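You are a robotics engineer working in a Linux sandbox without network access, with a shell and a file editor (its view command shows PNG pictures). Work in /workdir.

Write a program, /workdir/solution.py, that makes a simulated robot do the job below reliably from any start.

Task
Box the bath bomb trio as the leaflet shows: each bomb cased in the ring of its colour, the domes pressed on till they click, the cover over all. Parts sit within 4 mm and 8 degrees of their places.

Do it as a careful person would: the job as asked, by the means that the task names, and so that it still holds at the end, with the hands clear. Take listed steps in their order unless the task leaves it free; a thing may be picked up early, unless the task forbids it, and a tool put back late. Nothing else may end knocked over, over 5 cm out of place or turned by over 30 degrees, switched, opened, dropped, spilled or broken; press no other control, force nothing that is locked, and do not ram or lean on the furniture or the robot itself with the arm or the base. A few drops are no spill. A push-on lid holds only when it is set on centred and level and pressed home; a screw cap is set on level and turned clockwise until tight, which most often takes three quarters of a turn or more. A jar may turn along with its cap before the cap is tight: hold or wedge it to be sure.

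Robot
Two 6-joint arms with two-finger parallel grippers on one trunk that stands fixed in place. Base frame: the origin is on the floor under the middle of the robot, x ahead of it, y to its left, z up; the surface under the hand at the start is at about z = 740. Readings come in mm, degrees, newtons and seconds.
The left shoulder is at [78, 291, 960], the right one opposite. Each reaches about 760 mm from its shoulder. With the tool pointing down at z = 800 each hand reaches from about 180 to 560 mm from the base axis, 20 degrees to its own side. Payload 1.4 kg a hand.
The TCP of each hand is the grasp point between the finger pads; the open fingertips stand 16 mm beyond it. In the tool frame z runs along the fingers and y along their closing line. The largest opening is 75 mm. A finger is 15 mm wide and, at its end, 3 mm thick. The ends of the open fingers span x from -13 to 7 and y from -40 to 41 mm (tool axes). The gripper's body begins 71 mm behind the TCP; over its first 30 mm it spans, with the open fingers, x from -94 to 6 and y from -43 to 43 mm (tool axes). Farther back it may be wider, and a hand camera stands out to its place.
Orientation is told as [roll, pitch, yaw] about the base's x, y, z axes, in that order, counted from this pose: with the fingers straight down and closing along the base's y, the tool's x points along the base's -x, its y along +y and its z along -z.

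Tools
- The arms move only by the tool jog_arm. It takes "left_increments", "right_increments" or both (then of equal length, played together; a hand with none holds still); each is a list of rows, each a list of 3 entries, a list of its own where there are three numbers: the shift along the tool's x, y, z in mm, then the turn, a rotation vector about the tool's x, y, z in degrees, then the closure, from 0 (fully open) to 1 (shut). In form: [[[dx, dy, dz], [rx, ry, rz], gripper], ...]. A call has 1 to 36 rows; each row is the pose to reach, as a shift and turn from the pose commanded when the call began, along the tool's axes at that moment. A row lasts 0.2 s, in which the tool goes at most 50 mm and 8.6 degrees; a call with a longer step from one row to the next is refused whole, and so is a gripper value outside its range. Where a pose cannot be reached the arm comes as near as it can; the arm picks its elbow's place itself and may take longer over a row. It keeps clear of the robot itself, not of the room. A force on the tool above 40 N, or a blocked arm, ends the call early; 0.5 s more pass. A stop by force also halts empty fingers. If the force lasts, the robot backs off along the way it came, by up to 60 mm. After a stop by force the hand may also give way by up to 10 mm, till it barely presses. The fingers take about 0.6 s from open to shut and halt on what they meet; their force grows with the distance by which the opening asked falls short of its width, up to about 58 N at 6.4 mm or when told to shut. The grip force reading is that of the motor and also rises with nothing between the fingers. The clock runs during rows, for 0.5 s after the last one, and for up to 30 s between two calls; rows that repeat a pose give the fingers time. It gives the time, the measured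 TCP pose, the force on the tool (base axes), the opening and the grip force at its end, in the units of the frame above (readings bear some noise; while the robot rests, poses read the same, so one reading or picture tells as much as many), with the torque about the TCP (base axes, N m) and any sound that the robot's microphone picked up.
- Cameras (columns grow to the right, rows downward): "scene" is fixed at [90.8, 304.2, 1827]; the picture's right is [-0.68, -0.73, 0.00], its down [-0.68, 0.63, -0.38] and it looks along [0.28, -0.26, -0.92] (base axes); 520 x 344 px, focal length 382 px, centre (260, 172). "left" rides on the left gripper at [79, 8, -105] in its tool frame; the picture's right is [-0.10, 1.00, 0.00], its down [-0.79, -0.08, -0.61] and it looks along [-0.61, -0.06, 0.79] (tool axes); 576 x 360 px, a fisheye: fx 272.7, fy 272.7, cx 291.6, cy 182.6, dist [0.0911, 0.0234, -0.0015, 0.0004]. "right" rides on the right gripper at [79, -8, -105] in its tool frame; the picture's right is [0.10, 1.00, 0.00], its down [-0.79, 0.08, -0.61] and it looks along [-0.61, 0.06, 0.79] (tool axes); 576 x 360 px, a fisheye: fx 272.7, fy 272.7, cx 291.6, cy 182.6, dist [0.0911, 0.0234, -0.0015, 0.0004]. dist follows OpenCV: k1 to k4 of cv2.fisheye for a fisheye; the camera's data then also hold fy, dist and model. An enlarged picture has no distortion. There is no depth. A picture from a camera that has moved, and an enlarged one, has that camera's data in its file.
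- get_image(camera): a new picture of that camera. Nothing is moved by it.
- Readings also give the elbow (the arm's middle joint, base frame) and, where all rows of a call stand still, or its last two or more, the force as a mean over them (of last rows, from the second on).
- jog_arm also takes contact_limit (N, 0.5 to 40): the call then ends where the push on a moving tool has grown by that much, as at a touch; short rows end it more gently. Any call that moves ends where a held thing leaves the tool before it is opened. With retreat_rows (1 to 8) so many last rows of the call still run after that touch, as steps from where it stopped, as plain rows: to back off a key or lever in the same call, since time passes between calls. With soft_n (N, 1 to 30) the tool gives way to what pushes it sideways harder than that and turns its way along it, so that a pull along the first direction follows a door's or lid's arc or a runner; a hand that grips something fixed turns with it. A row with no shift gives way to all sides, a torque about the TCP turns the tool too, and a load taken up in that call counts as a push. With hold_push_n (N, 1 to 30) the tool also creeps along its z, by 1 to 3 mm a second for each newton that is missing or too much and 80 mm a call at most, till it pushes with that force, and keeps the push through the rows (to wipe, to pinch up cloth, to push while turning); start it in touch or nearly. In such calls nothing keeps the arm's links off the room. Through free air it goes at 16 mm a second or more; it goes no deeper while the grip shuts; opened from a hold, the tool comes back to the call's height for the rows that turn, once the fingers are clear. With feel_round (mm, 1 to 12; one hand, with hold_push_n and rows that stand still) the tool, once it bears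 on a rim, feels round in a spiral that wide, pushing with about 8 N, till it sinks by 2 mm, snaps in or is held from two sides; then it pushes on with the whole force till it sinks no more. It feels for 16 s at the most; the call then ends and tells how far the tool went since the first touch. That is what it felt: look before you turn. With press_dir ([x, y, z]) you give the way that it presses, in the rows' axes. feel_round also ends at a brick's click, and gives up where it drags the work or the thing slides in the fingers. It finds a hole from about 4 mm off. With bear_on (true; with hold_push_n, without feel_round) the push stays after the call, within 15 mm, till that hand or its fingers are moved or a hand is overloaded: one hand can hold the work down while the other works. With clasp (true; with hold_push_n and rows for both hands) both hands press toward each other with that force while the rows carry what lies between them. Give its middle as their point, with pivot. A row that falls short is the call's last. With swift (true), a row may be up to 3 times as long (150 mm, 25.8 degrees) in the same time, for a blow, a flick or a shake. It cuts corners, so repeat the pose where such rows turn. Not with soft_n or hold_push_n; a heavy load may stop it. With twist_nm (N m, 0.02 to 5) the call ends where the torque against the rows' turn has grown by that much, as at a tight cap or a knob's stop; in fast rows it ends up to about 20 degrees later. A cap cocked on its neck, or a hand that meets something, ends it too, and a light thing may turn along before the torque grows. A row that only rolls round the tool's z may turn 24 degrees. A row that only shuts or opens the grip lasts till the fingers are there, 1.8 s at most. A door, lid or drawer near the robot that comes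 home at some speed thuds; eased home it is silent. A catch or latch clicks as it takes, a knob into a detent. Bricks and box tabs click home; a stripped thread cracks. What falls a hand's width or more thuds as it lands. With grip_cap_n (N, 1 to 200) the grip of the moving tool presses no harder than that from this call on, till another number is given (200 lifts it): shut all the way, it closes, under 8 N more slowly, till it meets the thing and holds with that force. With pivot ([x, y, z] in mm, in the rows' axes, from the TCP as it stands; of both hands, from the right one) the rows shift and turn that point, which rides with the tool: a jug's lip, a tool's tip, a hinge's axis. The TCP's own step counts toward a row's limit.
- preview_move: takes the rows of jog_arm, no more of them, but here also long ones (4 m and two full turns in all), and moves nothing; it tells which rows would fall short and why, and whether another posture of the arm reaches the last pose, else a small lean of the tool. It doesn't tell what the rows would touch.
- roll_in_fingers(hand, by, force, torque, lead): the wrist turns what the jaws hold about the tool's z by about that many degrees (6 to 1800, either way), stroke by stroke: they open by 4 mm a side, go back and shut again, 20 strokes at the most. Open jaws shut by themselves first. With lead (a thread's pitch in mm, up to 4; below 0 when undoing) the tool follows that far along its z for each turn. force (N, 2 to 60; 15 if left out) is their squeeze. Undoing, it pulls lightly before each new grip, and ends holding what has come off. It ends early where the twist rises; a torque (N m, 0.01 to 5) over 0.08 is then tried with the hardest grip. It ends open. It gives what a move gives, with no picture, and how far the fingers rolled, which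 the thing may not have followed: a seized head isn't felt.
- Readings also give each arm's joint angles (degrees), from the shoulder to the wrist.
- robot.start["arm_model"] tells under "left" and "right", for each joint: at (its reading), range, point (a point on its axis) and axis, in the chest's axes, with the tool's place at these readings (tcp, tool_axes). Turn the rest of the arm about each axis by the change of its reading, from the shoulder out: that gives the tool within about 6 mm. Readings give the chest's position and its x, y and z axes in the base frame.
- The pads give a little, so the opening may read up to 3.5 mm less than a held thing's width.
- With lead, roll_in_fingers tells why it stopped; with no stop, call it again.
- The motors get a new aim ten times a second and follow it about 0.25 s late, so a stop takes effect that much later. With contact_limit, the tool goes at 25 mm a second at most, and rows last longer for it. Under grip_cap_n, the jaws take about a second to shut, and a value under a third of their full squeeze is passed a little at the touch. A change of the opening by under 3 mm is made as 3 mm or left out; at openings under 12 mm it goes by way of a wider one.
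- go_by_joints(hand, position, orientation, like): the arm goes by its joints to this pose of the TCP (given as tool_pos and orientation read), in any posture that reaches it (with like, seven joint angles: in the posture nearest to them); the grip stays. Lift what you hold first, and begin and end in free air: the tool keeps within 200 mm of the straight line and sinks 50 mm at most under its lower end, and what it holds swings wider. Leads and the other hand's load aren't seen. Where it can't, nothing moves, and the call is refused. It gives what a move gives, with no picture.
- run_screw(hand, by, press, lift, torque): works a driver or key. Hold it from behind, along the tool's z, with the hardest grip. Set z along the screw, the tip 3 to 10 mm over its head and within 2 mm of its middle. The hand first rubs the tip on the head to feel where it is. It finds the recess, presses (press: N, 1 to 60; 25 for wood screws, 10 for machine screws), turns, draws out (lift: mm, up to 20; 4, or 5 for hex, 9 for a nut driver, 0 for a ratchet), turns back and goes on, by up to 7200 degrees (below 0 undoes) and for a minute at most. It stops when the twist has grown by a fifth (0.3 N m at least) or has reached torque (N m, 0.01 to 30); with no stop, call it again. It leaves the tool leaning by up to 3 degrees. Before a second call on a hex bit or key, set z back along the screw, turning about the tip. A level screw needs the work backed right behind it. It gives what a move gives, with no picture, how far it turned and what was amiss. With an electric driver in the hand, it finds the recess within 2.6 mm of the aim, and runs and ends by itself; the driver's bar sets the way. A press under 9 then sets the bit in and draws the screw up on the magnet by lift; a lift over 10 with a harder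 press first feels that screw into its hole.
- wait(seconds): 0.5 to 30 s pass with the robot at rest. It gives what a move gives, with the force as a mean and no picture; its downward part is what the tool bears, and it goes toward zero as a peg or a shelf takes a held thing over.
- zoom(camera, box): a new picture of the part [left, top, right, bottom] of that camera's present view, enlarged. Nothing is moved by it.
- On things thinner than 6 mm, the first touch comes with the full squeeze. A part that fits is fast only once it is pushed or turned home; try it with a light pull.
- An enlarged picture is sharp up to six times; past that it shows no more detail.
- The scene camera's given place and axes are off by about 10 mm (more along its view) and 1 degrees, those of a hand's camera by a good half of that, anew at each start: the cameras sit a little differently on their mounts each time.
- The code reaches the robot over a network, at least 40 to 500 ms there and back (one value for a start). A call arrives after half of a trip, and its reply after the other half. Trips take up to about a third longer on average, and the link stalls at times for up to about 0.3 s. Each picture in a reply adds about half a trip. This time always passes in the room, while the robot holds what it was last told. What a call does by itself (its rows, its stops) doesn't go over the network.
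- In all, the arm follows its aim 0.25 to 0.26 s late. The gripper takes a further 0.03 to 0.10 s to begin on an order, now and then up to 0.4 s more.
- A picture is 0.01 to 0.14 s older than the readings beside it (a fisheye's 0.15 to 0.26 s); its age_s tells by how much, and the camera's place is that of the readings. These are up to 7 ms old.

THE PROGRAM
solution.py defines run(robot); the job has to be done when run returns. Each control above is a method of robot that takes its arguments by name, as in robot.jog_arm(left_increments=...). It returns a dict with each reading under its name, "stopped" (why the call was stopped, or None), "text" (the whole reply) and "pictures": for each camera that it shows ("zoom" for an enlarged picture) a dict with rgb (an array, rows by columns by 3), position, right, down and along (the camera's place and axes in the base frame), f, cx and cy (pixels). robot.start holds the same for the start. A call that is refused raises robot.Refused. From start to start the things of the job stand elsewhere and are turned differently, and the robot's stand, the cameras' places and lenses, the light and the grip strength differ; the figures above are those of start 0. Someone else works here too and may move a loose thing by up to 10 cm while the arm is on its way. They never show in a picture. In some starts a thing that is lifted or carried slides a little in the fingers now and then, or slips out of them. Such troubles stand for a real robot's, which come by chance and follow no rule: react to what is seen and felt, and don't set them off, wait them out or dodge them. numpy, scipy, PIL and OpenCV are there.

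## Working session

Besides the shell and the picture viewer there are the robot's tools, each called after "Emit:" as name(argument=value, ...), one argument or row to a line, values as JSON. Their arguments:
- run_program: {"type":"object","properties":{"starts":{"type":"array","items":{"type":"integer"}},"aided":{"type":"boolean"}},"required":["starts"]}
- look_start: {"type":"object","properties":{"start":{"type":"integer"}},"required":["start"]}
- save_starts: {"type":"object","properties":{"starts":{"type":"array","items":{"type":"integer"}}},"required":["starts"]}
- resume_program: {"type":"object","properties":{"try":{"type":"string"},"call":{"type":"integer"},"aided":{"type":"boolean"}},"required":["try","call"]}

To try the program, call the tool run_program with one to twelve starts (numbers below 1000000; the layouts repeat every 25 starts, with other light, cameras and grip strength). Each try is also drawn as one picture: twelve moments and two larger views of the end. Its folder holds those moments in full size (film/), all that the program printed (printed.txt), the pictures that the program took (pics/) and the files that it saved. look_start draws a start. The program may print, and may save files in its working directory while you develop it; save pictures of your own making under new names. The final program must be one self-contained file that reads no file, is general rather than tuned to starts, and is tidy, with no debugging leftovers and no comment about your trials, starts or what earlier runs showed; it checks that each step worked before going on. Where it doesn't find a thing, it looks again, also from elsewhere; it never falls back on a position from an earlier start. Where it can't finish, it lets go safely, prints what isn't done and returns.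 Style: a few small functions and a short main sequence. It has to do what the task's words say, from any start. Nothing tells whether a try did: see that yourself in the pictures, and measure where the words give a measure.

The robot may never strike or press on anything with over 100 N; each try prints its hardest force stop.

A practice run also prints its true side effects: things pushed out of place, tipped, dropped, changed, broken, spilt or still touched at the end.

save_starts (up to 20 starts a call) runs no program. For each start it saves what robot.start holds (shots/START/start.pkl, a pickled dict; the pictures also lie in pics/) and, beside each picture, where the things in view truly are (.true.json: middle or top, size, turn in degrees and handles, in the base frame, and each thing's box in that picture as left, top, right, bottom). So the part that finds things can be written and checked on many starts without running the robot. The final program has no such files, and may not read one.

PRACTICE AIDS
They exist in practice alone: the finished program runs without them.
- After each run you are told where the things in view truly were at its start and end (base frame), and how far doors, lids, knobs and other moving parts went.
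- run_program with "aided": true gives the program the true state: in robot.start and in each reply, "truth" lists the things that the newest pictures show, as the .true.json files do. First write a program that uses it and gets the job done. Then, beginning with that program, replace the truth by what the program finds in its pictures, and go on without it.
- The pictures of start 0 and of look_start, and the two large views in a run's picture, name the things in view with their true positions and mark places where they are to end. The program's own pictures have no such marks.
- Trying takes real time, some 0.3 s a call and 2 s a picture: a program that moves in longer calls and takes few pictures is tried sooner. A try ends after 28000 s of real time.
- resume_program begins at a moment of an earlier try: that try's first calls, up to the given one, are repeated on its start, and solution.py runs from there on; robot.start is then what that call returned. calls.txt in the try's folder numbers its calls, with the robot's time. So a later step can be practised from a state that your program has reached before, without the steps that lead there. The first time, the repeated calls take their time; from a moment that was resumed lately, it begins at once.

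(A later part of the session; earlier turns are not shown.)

```bash
cd /workdir && cat src/a_geom.py src/b_view.py
```

```text
"""Box the bath bomb trio: cups into the rings, bombs by colour, domes pressed on, cover over all.

Lengths are in mm and angles in degrees. A pose is a 4 x 4 matrix. The arms' readings are
corrected by sightings of the tray, and every grasp and placement is steered by the hand's camera.
"""
from collections import Counter
from contextlib import suppress
from dataclasses import dataclass
from itertools import product

import cv2
import numpy as np
from scipy.ndimage import distance_transform_edt, map_coordinates, maximum_filter
from scipy.spatial import cKDTree
from scipy.spatial.transform import Rotation

SIDE = {"left": 1, "right": -1}
MAT, TRAY_TOP = 746.0, 764.0
RINGS = {"orange": -68.0, "purple": 0.0, "green": 68.0}


# ---------------------------------------------------------------- geometry

def pose(place=(0, 0, 0), turn=(0, 0, 0)):
    """The pose with this place and this rotation vector."""
    matrix = np.eye(4)
    matrix[:3, :3] = cv2.Rodrigues(np.radians(np.array(turn, float)))[0]
    matrix[:3, 3] = place
    return matrix


def spin(axis, angle):
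    return pose(turn=np.eye(3)["xyz".index(axis)] * angle)


def inverse(matrix):
    return np.linalg.inv(matrix)


def apply(matrix, points):
    return np.asarray(points, float) @ matrix[:3, :3].T + matrix[:3, 3]


def twist(matrix):
    """Place and rotation vector of a pose, as six numbers."""
    return np.r_[matrix[:3, 3], np.degrees(cv2.Rodrigues(matrix[:3, :3].copy())[0].ravel())]


def heading(vector):
    return np.degrees(np.arctan2(vector[1], vector[0]))


def norm(vectors):
    return np.linalg.norm(vectors, axis=-1)


def raised(place, height):
    return pose((0, 0, height)) @ place


def turned(place, yaw):
    """The pose turned about its own z axis, till its x axis points toward this heading."""
    return place @ spin("z", heading(spin("z", yaw)[:3, 0] @ place[:3, :3]))


def levelled(place, height):
    return pose((*place[:2, 3], height), (0, 0, heading(place[:, 0])))


def tilt(place):
    return np.degrees(np.arccos(min(place[2, 2], 1)))


def grid(*axes):
    return np.stack(np.meshgrid(*axes, indexing="ij"), -1)


def circle(radius, height=0.0, count=60):
    """Points and tangents of a level circle; a negative radius runs the other way round."""
    angle = np.linspace(0, 2 * np.pi, count, endpoint=False)
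    cos, sin = np.cos(angle), np.sin(angle)
    points = np.c_[abs(radius) * cos, abs(radius) * sin, np.full(count, height)]
    return np.stack([points, points + np.sign(radius) * np.c_[-sin, cos, 0 * cos]], 1)


def segment(start, end, pitch=2.0):
    """Points and tangents of a straight edge, short of its ends."""
    length = norm(np.subtract(end, start))
    along = np.subtract(end, start) / length
    points = start + along * np.arange(2, length - 1.9, pitch)[:, None]
    return np.stack([points, points + along], 1)


def slope_of(function, at, step=1e-3):
    base = function(at)
    return np.stack([(function(at + nudge) - base) / step for nudge in step * np.eye(len(at))], -1)


DOWN = spin("y", 180)
JOINT_LOW = np.array([-144, -84, 24, -84, 6, -114.0])
JOINT_HIGH = np.array([169, 114, 171, 84, 174, 114.0])


def forward(side, q):
    """The tool's pose, from the shoulder, at the joint angles q."""
    return (spin("z", -side * q[0]) @ pose((20, 0, 0), (0, q[1], 0)) @ pose((0, 0, 264), (0, q[2], 0))
            @ pose((-60, 0, 245), (0, q[3], 0)) @ pose((0, 0, 74.1), (-side * (q[4] - 90), 0, 0))
            @ spin("z", -side * q[5]) @ pose((44, 0, 166.2)))


def backward(side, tool):
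    """The joint angles for a pose from the shoulder, or None beyond the arm's length."""
    wrist = apply(tool, (-44, 0, -166.2))
    swing = heading(wrist)
    local = spin("z", -swing) @ tool
    pitch = np.arctan2(local[0, 2], local[2, 2]) % (2 * np.pi)
    yaw, roll = -np.arcsin(local[1, 2]), np.arctan2(local[1, 0], local[1, 1])
    out, up = norm(wrist[:2]) - 20 - 74.1 * np.sin(pitch), wrist[2] - 74.1 * np.cos(pitch)
    upper, fore = 264.0, np.hypot(60, 245)
    cosine = (out ** 2 + up ** 2 - upper ** 2 - fore ** 2) / (2 * upper * fore)
    if abs(cosine) > 1:
        return None
    bend = np.arccos(cosine)
    shoulder = np.arctan2(out, up) - np.arctan2(fore * np.sin(bend), upper + fore * cosine)
    elbow = bend + np.arctan2(60, 245)
    angles = np.degrees([shoulder, elbow, pitch - shoulder - elbow, -side * yaw, -side * roll])
    return np.r_[-side * swing, angles + (0, 0, 0, 90, 0)]


# ---------------------------------------------------------------- pictures

TABLE = grid(np.arange(130.0, 800, 2), np.arange(-700.0, 700, 2))    # the places that are searched
STEP = np.sign(np.arange(-7.0, 8))[None] * np.hanning(17)[1:-1] / 3.5


def camera_pose(picture):
    left, _, right = np.linalg.svd(np.array([picture["right"], picture["down"], picture["along"]], float).T)
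    matrix = pose(picture["position"])
    matrix[:3, :3] = left @ right
    return matrix


def sample(image, pixels):
    """The image between its pixels; not a number outside it."""
    return cv2.remap(image, pixels.clip(-9, 9999).astype(np.float32), None, cv2.INTER_LINEAR,
                     borderValue=(np.nan,) * 3)


class View:
    """A picture with the pose of the camera that took it."""

    def __init__(self, picture, camera):
        self.lens, self.camera = picture, camera
        self.image = cv2.GaussianBlur(picture["rgb"].astype(np.float32), (0, 0), 0.7) + 8

    @property
    def eye(self):
        return self.camera[:3, 3]

    def project(self, points):
        local = (np.asarray(points, float) - self.eye) @ self.camera[:3, :3]
        lens = self.lens
        if lens.get("model") == "fisheye":
            off_axis = norm(local[..., :2]) + 1e-9
            angle = np.arctan2(off_axis, local[..., 2])
            scale = angle * np.polyval([*lens["dist"][::-1], 1], angle ** 2) / off_axis
        else:
            scale = 1 / np.maximum(local[..., 2], 1.0)
        return local[..., :2] * scale[..., None] * lens["f"] + (lens["cx"] - 0.5, lens["cy"] - 0.5)

    def hide(self, points):
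        """Blank out what lies behind the convex body with these corners."""
        between = (points[:, None] + points[None]).reshape(-1, 3) / 2
        hull = cv2.convexHull(self.project(between).clip(-5000, 5000).astype(np.int32))
        cv2.fillConvexPoly(self.image, hull, (np.nan,) * 3)

    def from_above(self, height):
        """The logarithm of the picture as it would lie on a level plane over the table."""
        return np.log(sample(self.image, self.project(np.dstack([TABLE, np.full(TABLE.shape[:2], height)]))))

    def slide(self, point, height):
        """The point at this height that looks the same from here."""
        return self.eye + (point - self.eye) * (height - self.eye[2]) / (point[2] - self.eye[2])

    def across(self, curve):
        """A curve's pixels, a step of 1 mm to its left, and the steps that shifts along x, y and z make."""
        pixels = self.project(curve)
        tangent = pixels[:, 1] - pixels[:, 0]
        shifts = self.project(curve[:, :1] + np.eye(3)) - pixels[:, :1]
        scale = np.sqrt((shifts ** 2).sum((1, 2)) / 2) / (norm(tangent) + 1e-9)
        return pixels[:, :1], (tangent[:, ::-1] * (1, -1) * scale[:, None])[:, None], shifts

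    def likeness(self, curve, colours, offsets):
        """How well the curve lies on edges when it is shifted by each of these offsets."""
        pixels, left, shifts = self.across(curve)
        pixels = pixels + offsets @ shifts
        rise = np.log(sample(self.image, pixels + 1.1 * left) / sample(self.image, pixels - 1.1 * left))
        return np.nan_to_num(strength_of(rise, colours)).clip(0, 0.7).mean(0)

    def edges(self, curve, colours, reach):
        """Look across a curve for the step whose colour is stronger on its left.

        Gives each point's way to the step in mm, the step's strength, and how a shift of the
        point shortens that way."""
        pixels, left, shifts = self.across(curve)
        pitch = max(0.1, 0.3 / np.median(norm(left)))
        steps = np.arange(-int(reach / pitch) - 8, int(reach / pitch) + 9) * pitch
        profile = sample(self.image, pixels + left * steps[:, None])
        light = np.nan_to_num(profile, nan=100).mean((1, 2), keepdims=True)
        hue_only = abs(colours.sum(1))[:, None, None] < 1e-6
        rise = cv2.filter2D(np.where(hue_only, np.log(profile), profile / light), -1, STEP)[:, 7:-7]
        rise = strength_of(rise, colours)
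        seen = np.isfinite(rise[:, rise.shape[1] // 2])
        rise = np.nan_to_num(rise)
        best = (rise * (1 - 0.4 * (steps[7:-7] / reach) ** 2)).argmax(1).clip(1, rise.shape[1] - 2)
        before, peak, after = (rise[np.arange(len(best)), best + k] for k in (-1, 0, 1))
        fraction = ((before - after) / np.minimum(2 * (before + after - 2 * peak), -1e-6)).clip(-1, 1)
        return (steps[7 + best] + fraction * pitch, np.where(seen, peak, np.nan),
                (shifts * left).sum(2) / (norm(left) ** 2 + 1e-9))


def strength_of(rise, colours):
    return (rise * colours[:, None, :3]).sum(2) + norm(rise) * colours[:, 3:]


def traced(view, outline, place):
    """The curve of a thing's outline as the view would show it, and the colour of each point's edge."""
    parts = outline(apply(inverse(place), view.eye))
    return (apply(place, np.concatenate([points for points, _ in parts])),
            np.concatenate([np.tile(colour, (len(points), 1)) for points, colour in parts]))


def fit(view, outline, start, freedom, reaches):
    """Move an outline onto the view's edges; gives the share of it that lies on an edge, and its pose."""
    place = start
    stiffness = np.diag(1 / np.square(freedom))
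    for reach in reaches:
        curve, colours = traced(view, outline, place)
        if len(curve) < 10:
            return 0.0, start
        way, strength, pull = view.edges(curve, colours, reach)
        design = np.c_[pull, np.radians(np.cross(curve[:, 0] - place[:3, 3], pull))]
        so_far = np.r_[place[:3, 3] - start[:3, 3], twist(place @ inverse(start))[3:]]
        step = np.zeros(6)
        for slack in reach * np.array([1, 0.6, 0.4, 0.25, 0.2, 0.2]):
            weight = np.nan_to_num(strength).clip(0, 1) / (1 + ((way - design @ step) / slack) ** 2) ** 2 / slack ** 2
            step = np.linalg.solve(design.T * weight @ design + stiffness,
                                   design.T * weight @ way - stiffness @ so_far)
        place = pose(place[:3, 3] + step[:3], step[3:]) @ pose(-place[:3, 3]) @ place
    seen = np.isfinite(strength)
    good = (strength[seen] > 0.4) & (abs(way - design @ step)[seen] < 0.45)
    return good.sum() / max(seen.sum(), 50), place


def locate(view, outline, guess, freedom, spread):
    """The best fit of an outline from the likeliest places within so many mm of a guess."""
    sight = guess[:3, 3] - view.eye
    axes = np.linalg.svd(sight[None])[2]
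    aside = np.arange(-spread, spread + 0.1, 1.5)
    depths = 0.035 * norm(sight) * np.arange(-9, 10)
    offsets = grid(depths[abs(depths) <= spread], aside, aside).reshape(-1, 3) @ axes
    curve, colours = traced(view, outline, guess)
    likeness = view.likeness(curve[::3], colours[::3], offsets)
    fits = [fit(view, outline, guess, freedom, (4, 2.5, 1.5, 1, 1))]
    while len(fits) < 5 and max(score for score, _ in fits) < 0.9:
        offset = offsets[likeness.argmax()]
        likeness[norm(offsets - offset) < 3] = 0
        fits.append(fit(view, outline, pose(offset) @ guess, freedom, (2 + len(fits) % 2 * 4, 4, 2.5, 1.5, 1, 1)))
    return max(fits, key=lambda found: found[0])
```

```bash
cd /workdir && cat src/c_things.py
```

```text
# ---------------------------------------------------------------- the things

# What marks an edge: the weights of a step in red, green and blue, and of a step of any kind.
BRIGHT = np.array([0.7, 0.7, 0.7, 0])
ANY = np.array([0, 0, 0, 2.5])
GOLD = np.array([1.5, 1.5, -3, 0])
RIBBON = np.array([2.4, -0.7, -1.7, 0])
HUES = {"orange": np.array([2.5, -1, -1.5, 0]), "purple": np.array([1.5, -3, 1.5, 0]),
        "green": np.array([-0.5, 2.5, -2, 0])}
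# The logarithms of red over green and of green over blue.
TINTS = {"orange": (0.43, 0.75), "purple": (0.32, -0.36), "green": (-0.19, 0.6), "orange bomb": (0.54, 1.05),
         "purple bomb": (0.35, -0.45), "green bomb": (-0.2, 0.7), "ribbon": (0.85, 1.1), "mat": (-0.27, 0.05)}


def facing(curve, eye, limit):
    """The part of a level circle on the eye's side; with the eye mirrored, the far part."""
    return curve[curve[:, 0, :2] @ eye[:2] > limit * norm(curve[0, 0, :2]) * norm(eye[:2])]


def tray_outline(eye, bright=BRIGHT):
    parts = [(circle(radius) + (offset, 0, 0), bright) for offset in RINGS.values() for radius in (32.15, -24.75)]
    for turn, out, half in ((0, 104, 36), (90, 36, 104), (180, 104, 36), (270, 36, 104)):
        beyond = apply(spin("z", -turn), eye)[0] - out
        ledge, depth = (5, -18) if beyond > 5 else (5, -12) if -beyond < eye[2] * 5 / 12 else (0, 0)
        edge = segment((out + ledge, -half, depth), (out + ledge, half, depth), 4)
        parts.append((apply(spin("z", turn), edge), -1.5 * bright))
    return parts


def ring_outline(_):
    return [(circle(32.15, count=120), BRIGHT)]


def veiled_tray_outline(eye):
    """The tray's outline through the cover, which dims its edges."""
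    return tray_outline(eye, 2.5 * BRIGHT)


def lathed(*profile, count=20):
    return np.concatenate([circle(radius, height, count)[:, 0] for radius, height in profile])


def contour(points, eye):
    """Points and tangents of the edge of a convex body, as an eye sees it."""
    local = (points - eye) @ np.linalg.svd(eye[None])[2].T
    order = cv2.convexHull(np.float32(1000 * local[:, 1:] / local[:, :1]), returnPoints=False).ravel()
    corners = points[np.r_[order, order[0]]]
    way = np.r_[0, norm(np.diff(corners, axis=0)).cumsum()]
    steps = np.arange(0, way[-1], 1.5)[:, None] + (0, 0.3)
    return np.stack([np.interp(steps, way, axis) for axis in corners.T], -1)


BOWL = lathed((26.5, -1), (26.5, -10.2), (22.4, -20.3), (14.2, -28), count=120)


def cup_outline(eye):
    flanks = contour(BOWL, eye)
    return [(facing(circle(25.7, 0, 90), -eye, 0.3), ANY), (circle(-23.4, 0, 90), BRIGHT + ANY / 2),
            (facing(circle(25.7, 0, 45), eye, 0.3), ANY * 1.5), (flanks[flanks[:, 0, 2] < -3], ANY)]


def silhouette(radius, eye):
    """The edge of a ball round the origin, as an eye sees it."""
    share = radius / norm(eye)
    toward = spin("z", heading(eye)) @ spin("y", np.degrees(np.arccos(eye[2] / norm(eye))))
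    return apply(toward, circle(radius * np.sqrt(1 - share ** 2), radius * share, 90))


def dome_outline(eye):
    top = silhouette(29.6, eye - (0, 0, 4.5))
    return [(facing(circle(29.8, 0.7, 120), eye, 0.2), GOLD), (facing(circle(-29.6, 5.6, 120), eye, 0.2), GOLD),
            (facing(circle(29.7, 6, 60), -eye, 0.2), GOLD * 2), (top[top[:, 0, 2] > 2] + (0, 0, 4.5), ANY * 1.5)]


def bomb_outline(colour):
    return lambda eye: [(silhouette(22.45, eye), HUES[colour])]


def cover_outline(eye):
    edges = []
    for turn, end, first in ((0, 107.8, 45), (180, 107.8, 45), (90, 40, 18), (270, 40, 18)):
        corners = [(first, -7.85, 62), (end, -7.85, 62), (end, 7.85, 62), (first, 7.85, 62)]
        if apply(spin("z", -turn), eye)[0] > end + 15:
            corners[2:2] = [(end, -7.85, -1.2), (end, 7.85, -1.2)]
        edges += [apply(spin("z", turn), segment(*ends)) for ends in zip(corners, corners[1:])]
    return [(edge, RIBBON) for edge in edges]


def block(length, width, low, high):
    axes = [np.linspace(a, b, int((b - a) / 9) + 2) for a, b in ((-length, length), (-width, width), (low, high))]
    return grid(*axes).reshape(-1, 3)


@dataclass
class Kind:
    """What the things of one kind look like and how they are handled. Heights are those of the origin."""
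    outline: object
    body: np.ndarray    # points that fill out its shape
    freedom: tuple      # how far a fit may shift and turn it
    rest: float         # over the mat, when it stands there
    seat: float         # over the tray's top, when it is in its place
    stops: tuple        # over its seat, where the hand looks on the way down
    entry: float        # over its seat, where it first meets what holds it
    release: float      # over its seat, where the fingers open
    pinch: float        # the grip's height over the origin
    widths: dict        # the opening that it fills, by the turn of the grip
    squash: float = 1   # the share of its width that is left where the grip dents it


ROUND, BALL, BOX = (10, 10, 10, 6, 6, 0.1), (10, 10, 10, 0.01, 0.01, 0.01), (12, 12, 12, 4, 4, 5)
TRAY_BODY = block(109, 41, -18, 0)
COVER_RIMS = [apply(spin("z", turn), grid((out - 3, out + 1), (-half, half), (z - 1.5, z + 1.5)).reshape(-1, 3))
              for turn, out, half in ((0, 108, 40), (90, 40, 108), (180, 108, 40), (270, 40, 108)) for z in (0, 62)]
BOMB_BODY = lathed((8, -22), (19, -14), (23.5, 0), (21, 10), (15, 18), (6, 23))
KINDS = {
    "cup": Kind(cup_outline, lathed((14, -28), (25, -16), (28, -8), (28, 1)), ROUND,
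                28, 16, (50, 20, 7), 3, 1, -4, {0: 52}, 0.962),
    "dome": Kind(dome_outline, lathed((31, -1), (31, 8), (27, 18), (20, 27), (8, 34)), ROUND,
                 0, 11, (50, 22, 9), 5, 1, 9.5, {0: 57}, 0.952),
    "cover": Kind(cover_outline, np.r_[block(108, 40, 0, 62), block(36, 10, 62, 84)], BOX,
                  0, -12, (75, 60, 30, 16), 12, -3, 72, {0: 20, 90: 71}),
    **{f"{colour} bomb": Kind(bomb_outline(colour), BOMB_BODY, BALL, 22.5, 14, (45, 16), 12.5, 12.5, 1, {0: 44})
       for colour in RINGS},
}


@dataclass(eq=False)
class Thing:
    name: str
    place: np.ndarray
    missed: int = 0    # looks in a row that didn't show it

    @property
    def kind(self):
        return KINDS[self.name]

    @property
    def body(self):
        return apply(self.place, self.kind.body)


# ---------------------------------------------------------------- finding things from above

NEAR = grid(np.arange(-120, 121, 2), np.arange(-120, 121, 2)) @ (1, 1j)    # a filter's places, as complex numbers


def tint(above, name, spread=0.16):
    """How well each pixel has this tint, from 0 to 1."""
    red, green, blue = np.moveaxis(above, -1, 0)
    red_green, green_blue = TINTS[name]
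    return np.exp(-((red - green - red_green) ** 2 + (green - blue - green_blue) ** 2 / 4) / (2 * spread ** 2))


def mean_over(image, weights):
    """The weighted mean round each pixel; what isn't seen counts as nothing."""
    return cv2.filter2D(np.nan_to_num(image), -1, weights / abs(weights).sum(), borderType=cv2.BORDER_CONSTANT)


def band(inner, outer):
    return (abs(NEAR) >= inner) & (abs(NEAR) <= outer)


def peaks(scores, least):
    """The cells that score best in their neighbourhood, the best first."""
    cells = np.argwhere((scores == maximum_filter(scores, 25)) & (scores > least))
    return sorted(map(tuple, cells), key=lambda cell: -scores[cell])


def spot_tray(view):
    """The likeliest pose of three coloured rings in a row, or None."""
    above = view.from_above(TRAY_TOP)
    bright = (above.mean(2) - 4.1).clip(0, 0.4) / 0.4
    rings = {}
    for colour in RINGS:
        coloured = tint(above, colour) * bright
        rings[colour] = np.max([mean_over(coloured, band(25 * size, 31 * size))
                                - mean_over(coloured, band(35 * size, 41 * size)) for size in (0.88, 1, 1.13)], 0)
    best, found = 0.0, None
    arms = np.concatenate([circle(radius / 2, count=120)[:, 0, :2] for radius in range(58, 80, 2)])
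    for cell in peaks(rings["purple"], 0.05):
        scores = rings["purple"][cell] + sum(map_coordinates(rings[colour], (cell + way * arms).T, order=1)
                                             for colour, way in (("green", 1), ("orange", -1)))
        if scores.max() > best:
            best, arm = scores.max(), arms[scores.argmax()]
            sight = np.r_[TABLE[cell], TRAY_TOP] - view.eye
            found = pose(view.eye + sight * 34 / norm(arm), (0, 0, heading(arm)))
    return found


def spot_bombs(view):
    above = view.from_above(MAT + 22)
    for colour in RINGS:
        coloured = tint(above, f"{colour} bomb", 0.18)
        for cell in peaks(mean_over(coloured, band(0, 20)) - mean_over(coloured, band(36, 46)), 0.4)[:2]:
            yield [Thing(f"{colour} bomb", pose((*TABLE[cell], MAT + 22)))]


def spot_cases(view):
    """Round things, each as a cup and as a dome."""
    above = view.from_above(MAT + 15)
    slopes = np.nan_to_num(cv2.Sobel(above, -1, 0, 1) + 1j * cv2.Sobel(above, -1, 1, 0)) / 8
    grain = (slopes ** 2).sum(2) / ((abs(slopes) ** 2).sum(2) + 0.03 ** 2)
    radial = band(22, 33) * np.exp(2j * np.angle(NEAR))
    for cell in peaks(mean_over(grain.real, radial.real) + mean_over(grain.imag, radial.imag), 0.6)[:12]:
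        point = np.r_[TABLE[cell], MAT + 15]
        yield [Thing(name, pose(view.slide(point, MAT + KINDS[name].rest))) for name in ("cup", "dome")]


def spot_covers(view):
    """Crossed ribbons, each with its long way along either of them."""
    ribbon = tint(view.from_above(MAT + 62), "ribbon", 0.2)
    scores = []
    for yaw in range(0, 180, 5):
        local = NEAR * np.exp(-1j * np.radians(yaw))
        along, aside = abs(local.real), abs(local.imag)
        cross = (along < 108) & (aside < 8) | (along < 8) & (aside < 40)
        beside = (along > 14) & (along < 130) & (aside > 14) & (aside < 40) | (along > 114) & (aside < 14)
        scores.append(mean_over(ribbon, cross / cross.sum() - beside / beside.sum()) * 2)
    for cell in peaks(np.max(scores, 0), 0.3)[:2]:
        yaw = 5 * np.argmax(scores, 0)[cell]
        yield [Thing("cover", pose((*TABLE[cell], MAT), (0, 0, yaw + turn))) for turn in (0, 90)]
```

```bash
cd /workdir && cat src/d_arm.py
```

```text
# ---------------------------------------------------------------- the arms

SAG = np.array([0, -0.2, -0.2, 0, 0, 0])    # a joint's aim, less its angle, where nothing pulls at it
STIFFNESS = np.array([1.4, 1.4, 1.4, 0.175, 0.175, 0.175])    # of the joints, in N m a degree
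PINCH = pose((1, 0, 10))                    # where the pads grip, in the tool's frame
TIPS = pose((5, 0, 16))                     # where the fingertips press
FINGER = np.array([[(x, y, z) for x in (7.5, back) for y in (-0.5, thick)]
                   for back, thick, z in ((-7.5, 3.5, 16.5), (-32, 7.5, -10), (-94, 27, -48))])
CAMERA = grid((67, 91), (-20, 20), (-117, -93)).reshape(-1, 3)
# These balls on the hand (middle, radius) stay out of the box that ends at TRUNK; the last is the camera's lens.
BALLS = np.array([(8, 42, -12, 15), (8, -42, -12, 15), (-54, 24, -118, 50), (-54, -24, -118, 50), (70, 0, -160, 15),
                  (79, 0, -105, 0)])
TRUNK = (160, 440, 900)


class Trouble(Exception):
    """A step didn't go as it should."""


def leaning(lean):
    """The tool's pose from its pinch, with the fingers leaning forward and closing sideways."""
    return spin("y", 180 - lean) @ inverse(PINCH)


def finger_parts(opening):
    """The corners of the fingers' convex parts, in the tool's frame."""
    return [(FINGER[k:k + 2].reshape(-1, 3) + (0, opening / 2, 0)) * (1, side, 1) for side in (1, -1) for k in (0, 1)]


def hand_points(opening):
    return np.concatenate([CAMERA, *(np.linspace(part[:4], part[4:], 6).reshape(-1, 3) for part in finger_parts(opening))])


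def friction(q):
    """How far each joint's aim must lead it before it moves; the shoulder's grows with its load."""
    upper, fore, hand = np.sin(np.radians(np.cumsum(q[1:4]) - (0, 14, 0)))
    return np.array([0.55, 0.55 + 0.97 * upper + 0.63 * fore + 0.22 * hand, 1.03, 1.28, 1.2, 0.88])


class Arm:
    """One arm: its corrected kinematics, its moves and its camera."""

    def __init__(self, robot, name):
        self.robot, self.name, self.side = robot, name, SIDE[name]
        self.shoulder = pose((60, 300 * self.side, 960))
        self.errors = np.zeros(12)    # of the arm's base (shift, turn) and of its six joints
        self.doubt = np.diag(np.square([30, 30, 20, 2.5, 2.5, 4, 0.1, 3, 3, 3, 3, 3.0]))
        self.drag = np.zeros((2, 6))    # each joint's friction beyond the usual, turning back and turning on
        self.lens = robot.start["pictures"][name]
        self.closure, self.clicks, self.aim = 0.0, 0, None
        self.read(robot.start)
        self.mount = inverse(self.aim_for(self.q)) @ camera_pose(self.lens)

    def read(self, reply):
        self.reply, self.opening = reply, reply[self.name + "_opening"]
        told = pose(reply[self.name + "_tool_pos"])
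        told[:3, :3] = Rotation.from_euler("xyz", reply[self.name + "_orientation"], degrees=True).as_matrix()
        self.q = backward(self.side, inverse(self.shoulder) @ told @ DOWN)

    def call(self, control, **arguments):
        try:
            reply = getattr(self.robot, control)(**arguments)
        except self.robot.Refused as refusal:
            raise Trouble(f"refused: {refusal}") from None
        self.clicks += "snap" in str(reply.get("heard"))
        return reply

    def aim_for(self, q):
        return self.shoulder @ forward(self.side, q)

    def tool_at(self, q, errors):
        return self.shoulder @ pose(errors[:3], errors[3:6]) @ forward(self.side, q + errors[6:])

    @property
    def tool(self):
        return self.tool_at(self.q, self.errors)

    @property
    def pinch(self):
        return (self.tool @ PINCH)[:3, 3]

    def bearing(self, place):
        return heading(place[:3, 3] - self.shoulder[:3, 3])

    def joints_for(self, tool):
        """The joint readings at which the tool truly has this pose, or None out of reach."""
        q = backward(self.side, inverse(self.shoulder @ pose(self.errors[:3], self.errors[3:6])) @ tool)
        if q is None:
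            return None
        q = q - self.errors[6:]
        return q if (q > JOINT_LOW).all() and (q < JOINT_HIGH).all() else None

    def strain(self, tool):
        """A cost that grows toward the arm's full stretch and toward the trunk, and is infinite there."""
        q = self.joints_for(tool)
        if q is None or not 34 < q[2] < 150:
            return np.inf
        room = (norm((abs(apply(self.aim_for(q), BALLS[:, :3])) - TRUNK).clip(0)) - BALLS[:, 3]).min()
        return (max(52 - q[2], 0) / 12) ** 2 + (max(40 - room, 0) / 12) ** 2 if room > 10 else np.inf

    def within_reach(self, tool):
        """The joint readings for a pose, with the fingers leaning as much farther out as it takes to get there."""
        radial = pose(tool[:3, 3], (0, 0, self.bearing(tool)))
        for lean in range(30):
            q = self.joints_for(radial @ spin("y", -lean) @ inverse(radial) @ tool)
            if q is not None and q[2] > 30:
                return q
        raise Trouble(f"the {self.name} hand can't reach there")

    def calibrate(self, seen, known):
        """Correct the arm's errors by a thing of known pose that its camera has just seen."""
        held = inverse(self.tool) @ seen

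        def miss(errors):
            return twist(inverse(known) @ self.tool_at(self.q, errors) @ held)

        self.doubt += np.diag(np.square([0.4, 0.4, 0.4, 0.03, 0.03, 0.03, 0, 0.03, 0.03, 0.05, 0.05, 0.05]))
        before = self.errors
        for _ in range(3):
            slope = slope_of(miss, self.errors)
            spread = slope @ self.doubt @ slope.T + np.diag(np.square([1, 1, 1, 0.5, 0.4, 0.3]))
            gain = self.doubt @ slope.T @ np.linalg.inv(spread)
            self.errors = before - gain @ (miss(self.errors) + slope @ (before - self.errors))
        self.doubt -= gain @ slope @ self.doubt
        return self.tool @ held

    def take_aim(self):
        """Give the robot a known aim, from which the rows of later calls count."""
        aim = self.aim_for(self.q + SAG)
        turn = Rotation.from_matrix((aim @ DOWN)[:3, :3]).as_euler("xyz", degrees=True)
        self.read(self.call("go_by_joints", hand=self.name, position=aim[:3, 3].tolist(), orientation=turn.tolist(),
                            like=self.reply[self.name + "_joint angles"]))
        self.aim = aim

    def jog(self, steps, **options):
        rows = [[step[:3].tolist(), step[3:].tolist(), self.closure] for step in steps]
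        self.read(self.call("jog_arm", **{self.name + "_increments": rows}, **options))
        if self.reply["stopped"]:
            self.aim = None
            raise Trouble(self.reply["stopped"])

    def play(self, aims):
        """Send joint aims, one a row, with more rows wherever a step would be too long."""
        if self.aim is None:
            self.take_aim()
        poses, last = [], self.aim
        for aim in map(self.aim_for, aims):
            step = twist(inverse(last) @ aim)
            count = int(max(norm(step[:3]) / 48, norm(step[3:]) / 8.2)) + 1
            poses += [last @ pose(*np.split(step * (k + 1) / count, 2)) for k in range(count)]
            last = aim
        for first in range(0, len(poses), 36):
            part = poses[first:first + 36]
            self.jog([twist(inverse(self.aim) @ aim) for aim in part])
            self.aim = part[-1]

    def path(self, goal, speed):
        """Joint angles, one a row, along a straight way that bends round the shoulder."""
        start, end = (forward(self.side, q)[:3, 3] for q in (self.q, goal))
        nearest = min(norm(start[:2]), norm(end[:2]), 300)
        count = int(max(norm(end - start) / speed * 7.5, abs(goal - self.q).max() / 4.5)) + 1
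        for share in 0.5 - 0.5 * np.cos(np.pi * np.arange(1, count + 1) / count):
            q, point = self.q + share * (goal - self.q), start + share * (end - start)
            point[:2] *= max(1, nearest / norm(point[:2]))
            tool = forward(self.side, q)
            tool = spin("z", heading(point) - heading(tool[:, 3])) @ tool
            tool[:3, 3] = point
            straight = backward(self.side, tool)
            yield q if straight is None else straight

    def follow(self, way):
        """Go through these joint angles, each joint's aim leading it by its friction, and come to rest."""
        way = np.array([self.q, *way])
        lead, aims = (way[-1] - self.q).clip(-0.1, 0.1) * 10, []
        for before, q in zip(way, way[1:]):
            lead = (lead + 10 * (q - before)).clip(-1, 1)
            aims.append(q + SAG + (friction(q) + np.where(lead < 0, *self.drag)) * lead)
        rest = way[-1] + SAG
        self.play([aims[0] - way[1] + way[0], *aims, aims[-1], aims[-1], (aims[-1] + rest) / 2, rest])

    def move(self, tool, speed=180):
        goal = self.within_reach(tool)
        if abs(self.q - goal).max() > 0.3:
            self.follow(self.path(goal, speed))
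        if abs(self.q - goal).max() > 2:
            self.aim = None
        if abs(self.q - goal).max() > 5:
            raise Trouble(f"the {self.name} arm fell short")

    def rise(self, height, speed=90):
        self.move(raised(self.tool, height), speed)

    def miss(self, q, held, goal):
        """How far a pose that rides with the tool is from its goal: along x, y and z, and in heading."""
        place = self.tool_at(q, self.errors) @ held
        return np.r_[place[:3, 3] - goal[:3, 3], twist(place @ inverse(goal))[5]]

    def nudge(self, step):
        """Turn joints by a little, and learn their friction from how far they went."""
        wanted = self.q + step
        self.follow([wanted])
        short = ((wanted - self.q) * np.sign(step)).clip(-0.4, 0.4)
        self.drag = (self.drag + 0.6 * short * np.array([step < 0, step > 0])).clip(-0.6, 0.6)

    def settle(self, held, goal, height=0.0, slack=0.7, turn=5.0):
        """Bring what rides with the tool so high over its goal that the shoulder alone can lower it there.

        Joints stick and slip, so as few are moved as will do. Tells whether any had to."""
        self.aim = None
        for count in range(6):
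            off, slope = self.miss(self.q, held, goal), slope_of(lambda q: self.miss(q, held, goal), self.q)
            off -= slope[:, 1] / slope[2, 1] * (height + np.clip(off[2] - height, -1.2, 1.2) * (height > 0))
            wrong = np.array([*[norm(off[:2]) > slack] * 2, abs(off[2]) > max(slack, 1.2), abs(off[3]) > turn])
            if not wrong.any():
                break
            axes = wrong | (True, True, False, False)
            joints = np.array([3, 4, 1, 5])[axes]
            step = np.zeros(6)
            step[joints] = -np.linalg.lstsq(slope[axes][:, joints], off[axes], rcond=None)[0].clip(-2, 2)
            self.nudge(step * (abs(step) > 0.1))
        return count > 0

    def sink(self, held, goal, depth):
        """Lower what rides with the tool to this depth under its goal, by the shoulder alone.

        Tells whether it got there."""
        slope = slope_of(lambda q: self.miss(q, held, goal), self.q)
        for extra in (1.5, 3.5, 5.5):
            step = np.eye(6)[1] * (-depth - extra - self.miss(self.q, held, goal)[2]) / slope[2, 1]
            self.follow([self.q + step / 2, self.q + step])
            if self.miss(self.q, held, goal)[2] < 1.8 - depth:
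                return True
        return False

    def grip(self, opening):
        self.closure = float(1 - min(opening, 75) / 75)
        self.jog([np.zeros(6)], grip_cap_n=15)

    def press(self, goal):
        """Push straight down with the fingertips, harder and harder till something clicks or they slip."""
        self.take_aim()
        q, clicks = self.q, self.clicks
        levers = slope_of(lambda q: self.miss(q, TIPS, goal), q)[2] * 0.0573    # in m
        for force in (6, 12, 17, 21, 25, 29):
            lead = -force * levers / STIFFNESS
            with suppress(Trouble):    # a firm push may count as a blocked arm
                self.play([q + SAG + lead + friction(q) * lead.clip(-1, 1)] * 3)
            if self.clicks > clicks or norm(self.miss(self.q, TIPS, goal)[:3]) > 6 + force / 3:
                break
        if self.aim is not None:
            self.play([q + SAG + lead / 2, q + SAG])

    def look(self, points=None):
        """A view from the hand, enlarged to these points, with the fingers blanked out."""
        camera = self.tool @ self.mount
        if points is None:
            picture = self.call("get_image", camera=self.name)["pictures"][self.name]
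        else:
            pixels = View(self.lens, camera).project(points).clip(0, (576, 360))
            half = np.clip(np.ptp(pixels, axis=0).max() / 2, 48, 180)
            middle = ((pixels.min(0) + pixels.max(0)) / 2).clip(half, (576 - half, 360 - half))
            box = np.r_[middle - half, middle + half].round().astype(int).tolist()
            picture = self.call("zoom", camera=self.name, box=box)["pictures"]["zoom"]
        view = View(picture, camera)
        for part in finger_parts(self.opening):
            view.hide(apply(self.tool, part))
        return view

    def find_mount(self, views):
        """Correct the camera's place on the hand by where it shows the open fingertips."""
        view = View(self.lens, self.mount)
        brightest = np.max([other.lens["rgb"].max(2) for other in views], 0).astype(np.float32)
        tips, seen = np.array([(7, -39, 16.0), (7, 39, 16.0)]), []
        for tip in tips:
            pixel = view.project(tip)
            along = pixel - view.project(tip + (0, np.sign(tip[1]) * 2, -20))
            along /= norm(along)
            patch = pixel + grid(np.arange(-48, 30, 0.2), np.arange(-30, 30, 0.2)) @ (along, along[::-1] * (-1, 1))
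            shade = sample(brightest, patch)
            dark, light = np.percentile(shade[:40], 10), np.median(shade[250:])
            finger = cv2.morphologyEx(np.uint8(shade < dark + min((light - dark) / 2, 30)), cv2.MORPH_OPEN,
                                      np.ones((15, 15)))
            labels = cv2.connectedComponents(finger)[1]
            rows, columns = np.nonzero(labels == np.bincount(labels[:30][finger[:30] > 0], minlength=1).argmax())
            seen.append(patch[rows.max(), round(columns[rows > rows.max() - 20].mean())])

        def shifted(change):
            return self.mount @ pose(change[:3], (0, 0, change[3]))

        def miss(change):
            view.camera = shifted(change)
            return (view.project(tips) - seen).ravel()

        change = np.zeros(4)
        for _ in range(4):
            change -= np.linalg.solve(slope_of(miss, change), miss(change))
        if norm(change[:3]) < 25 and abs(change[3]) < 3:
            self.mount = shifted(change)
```

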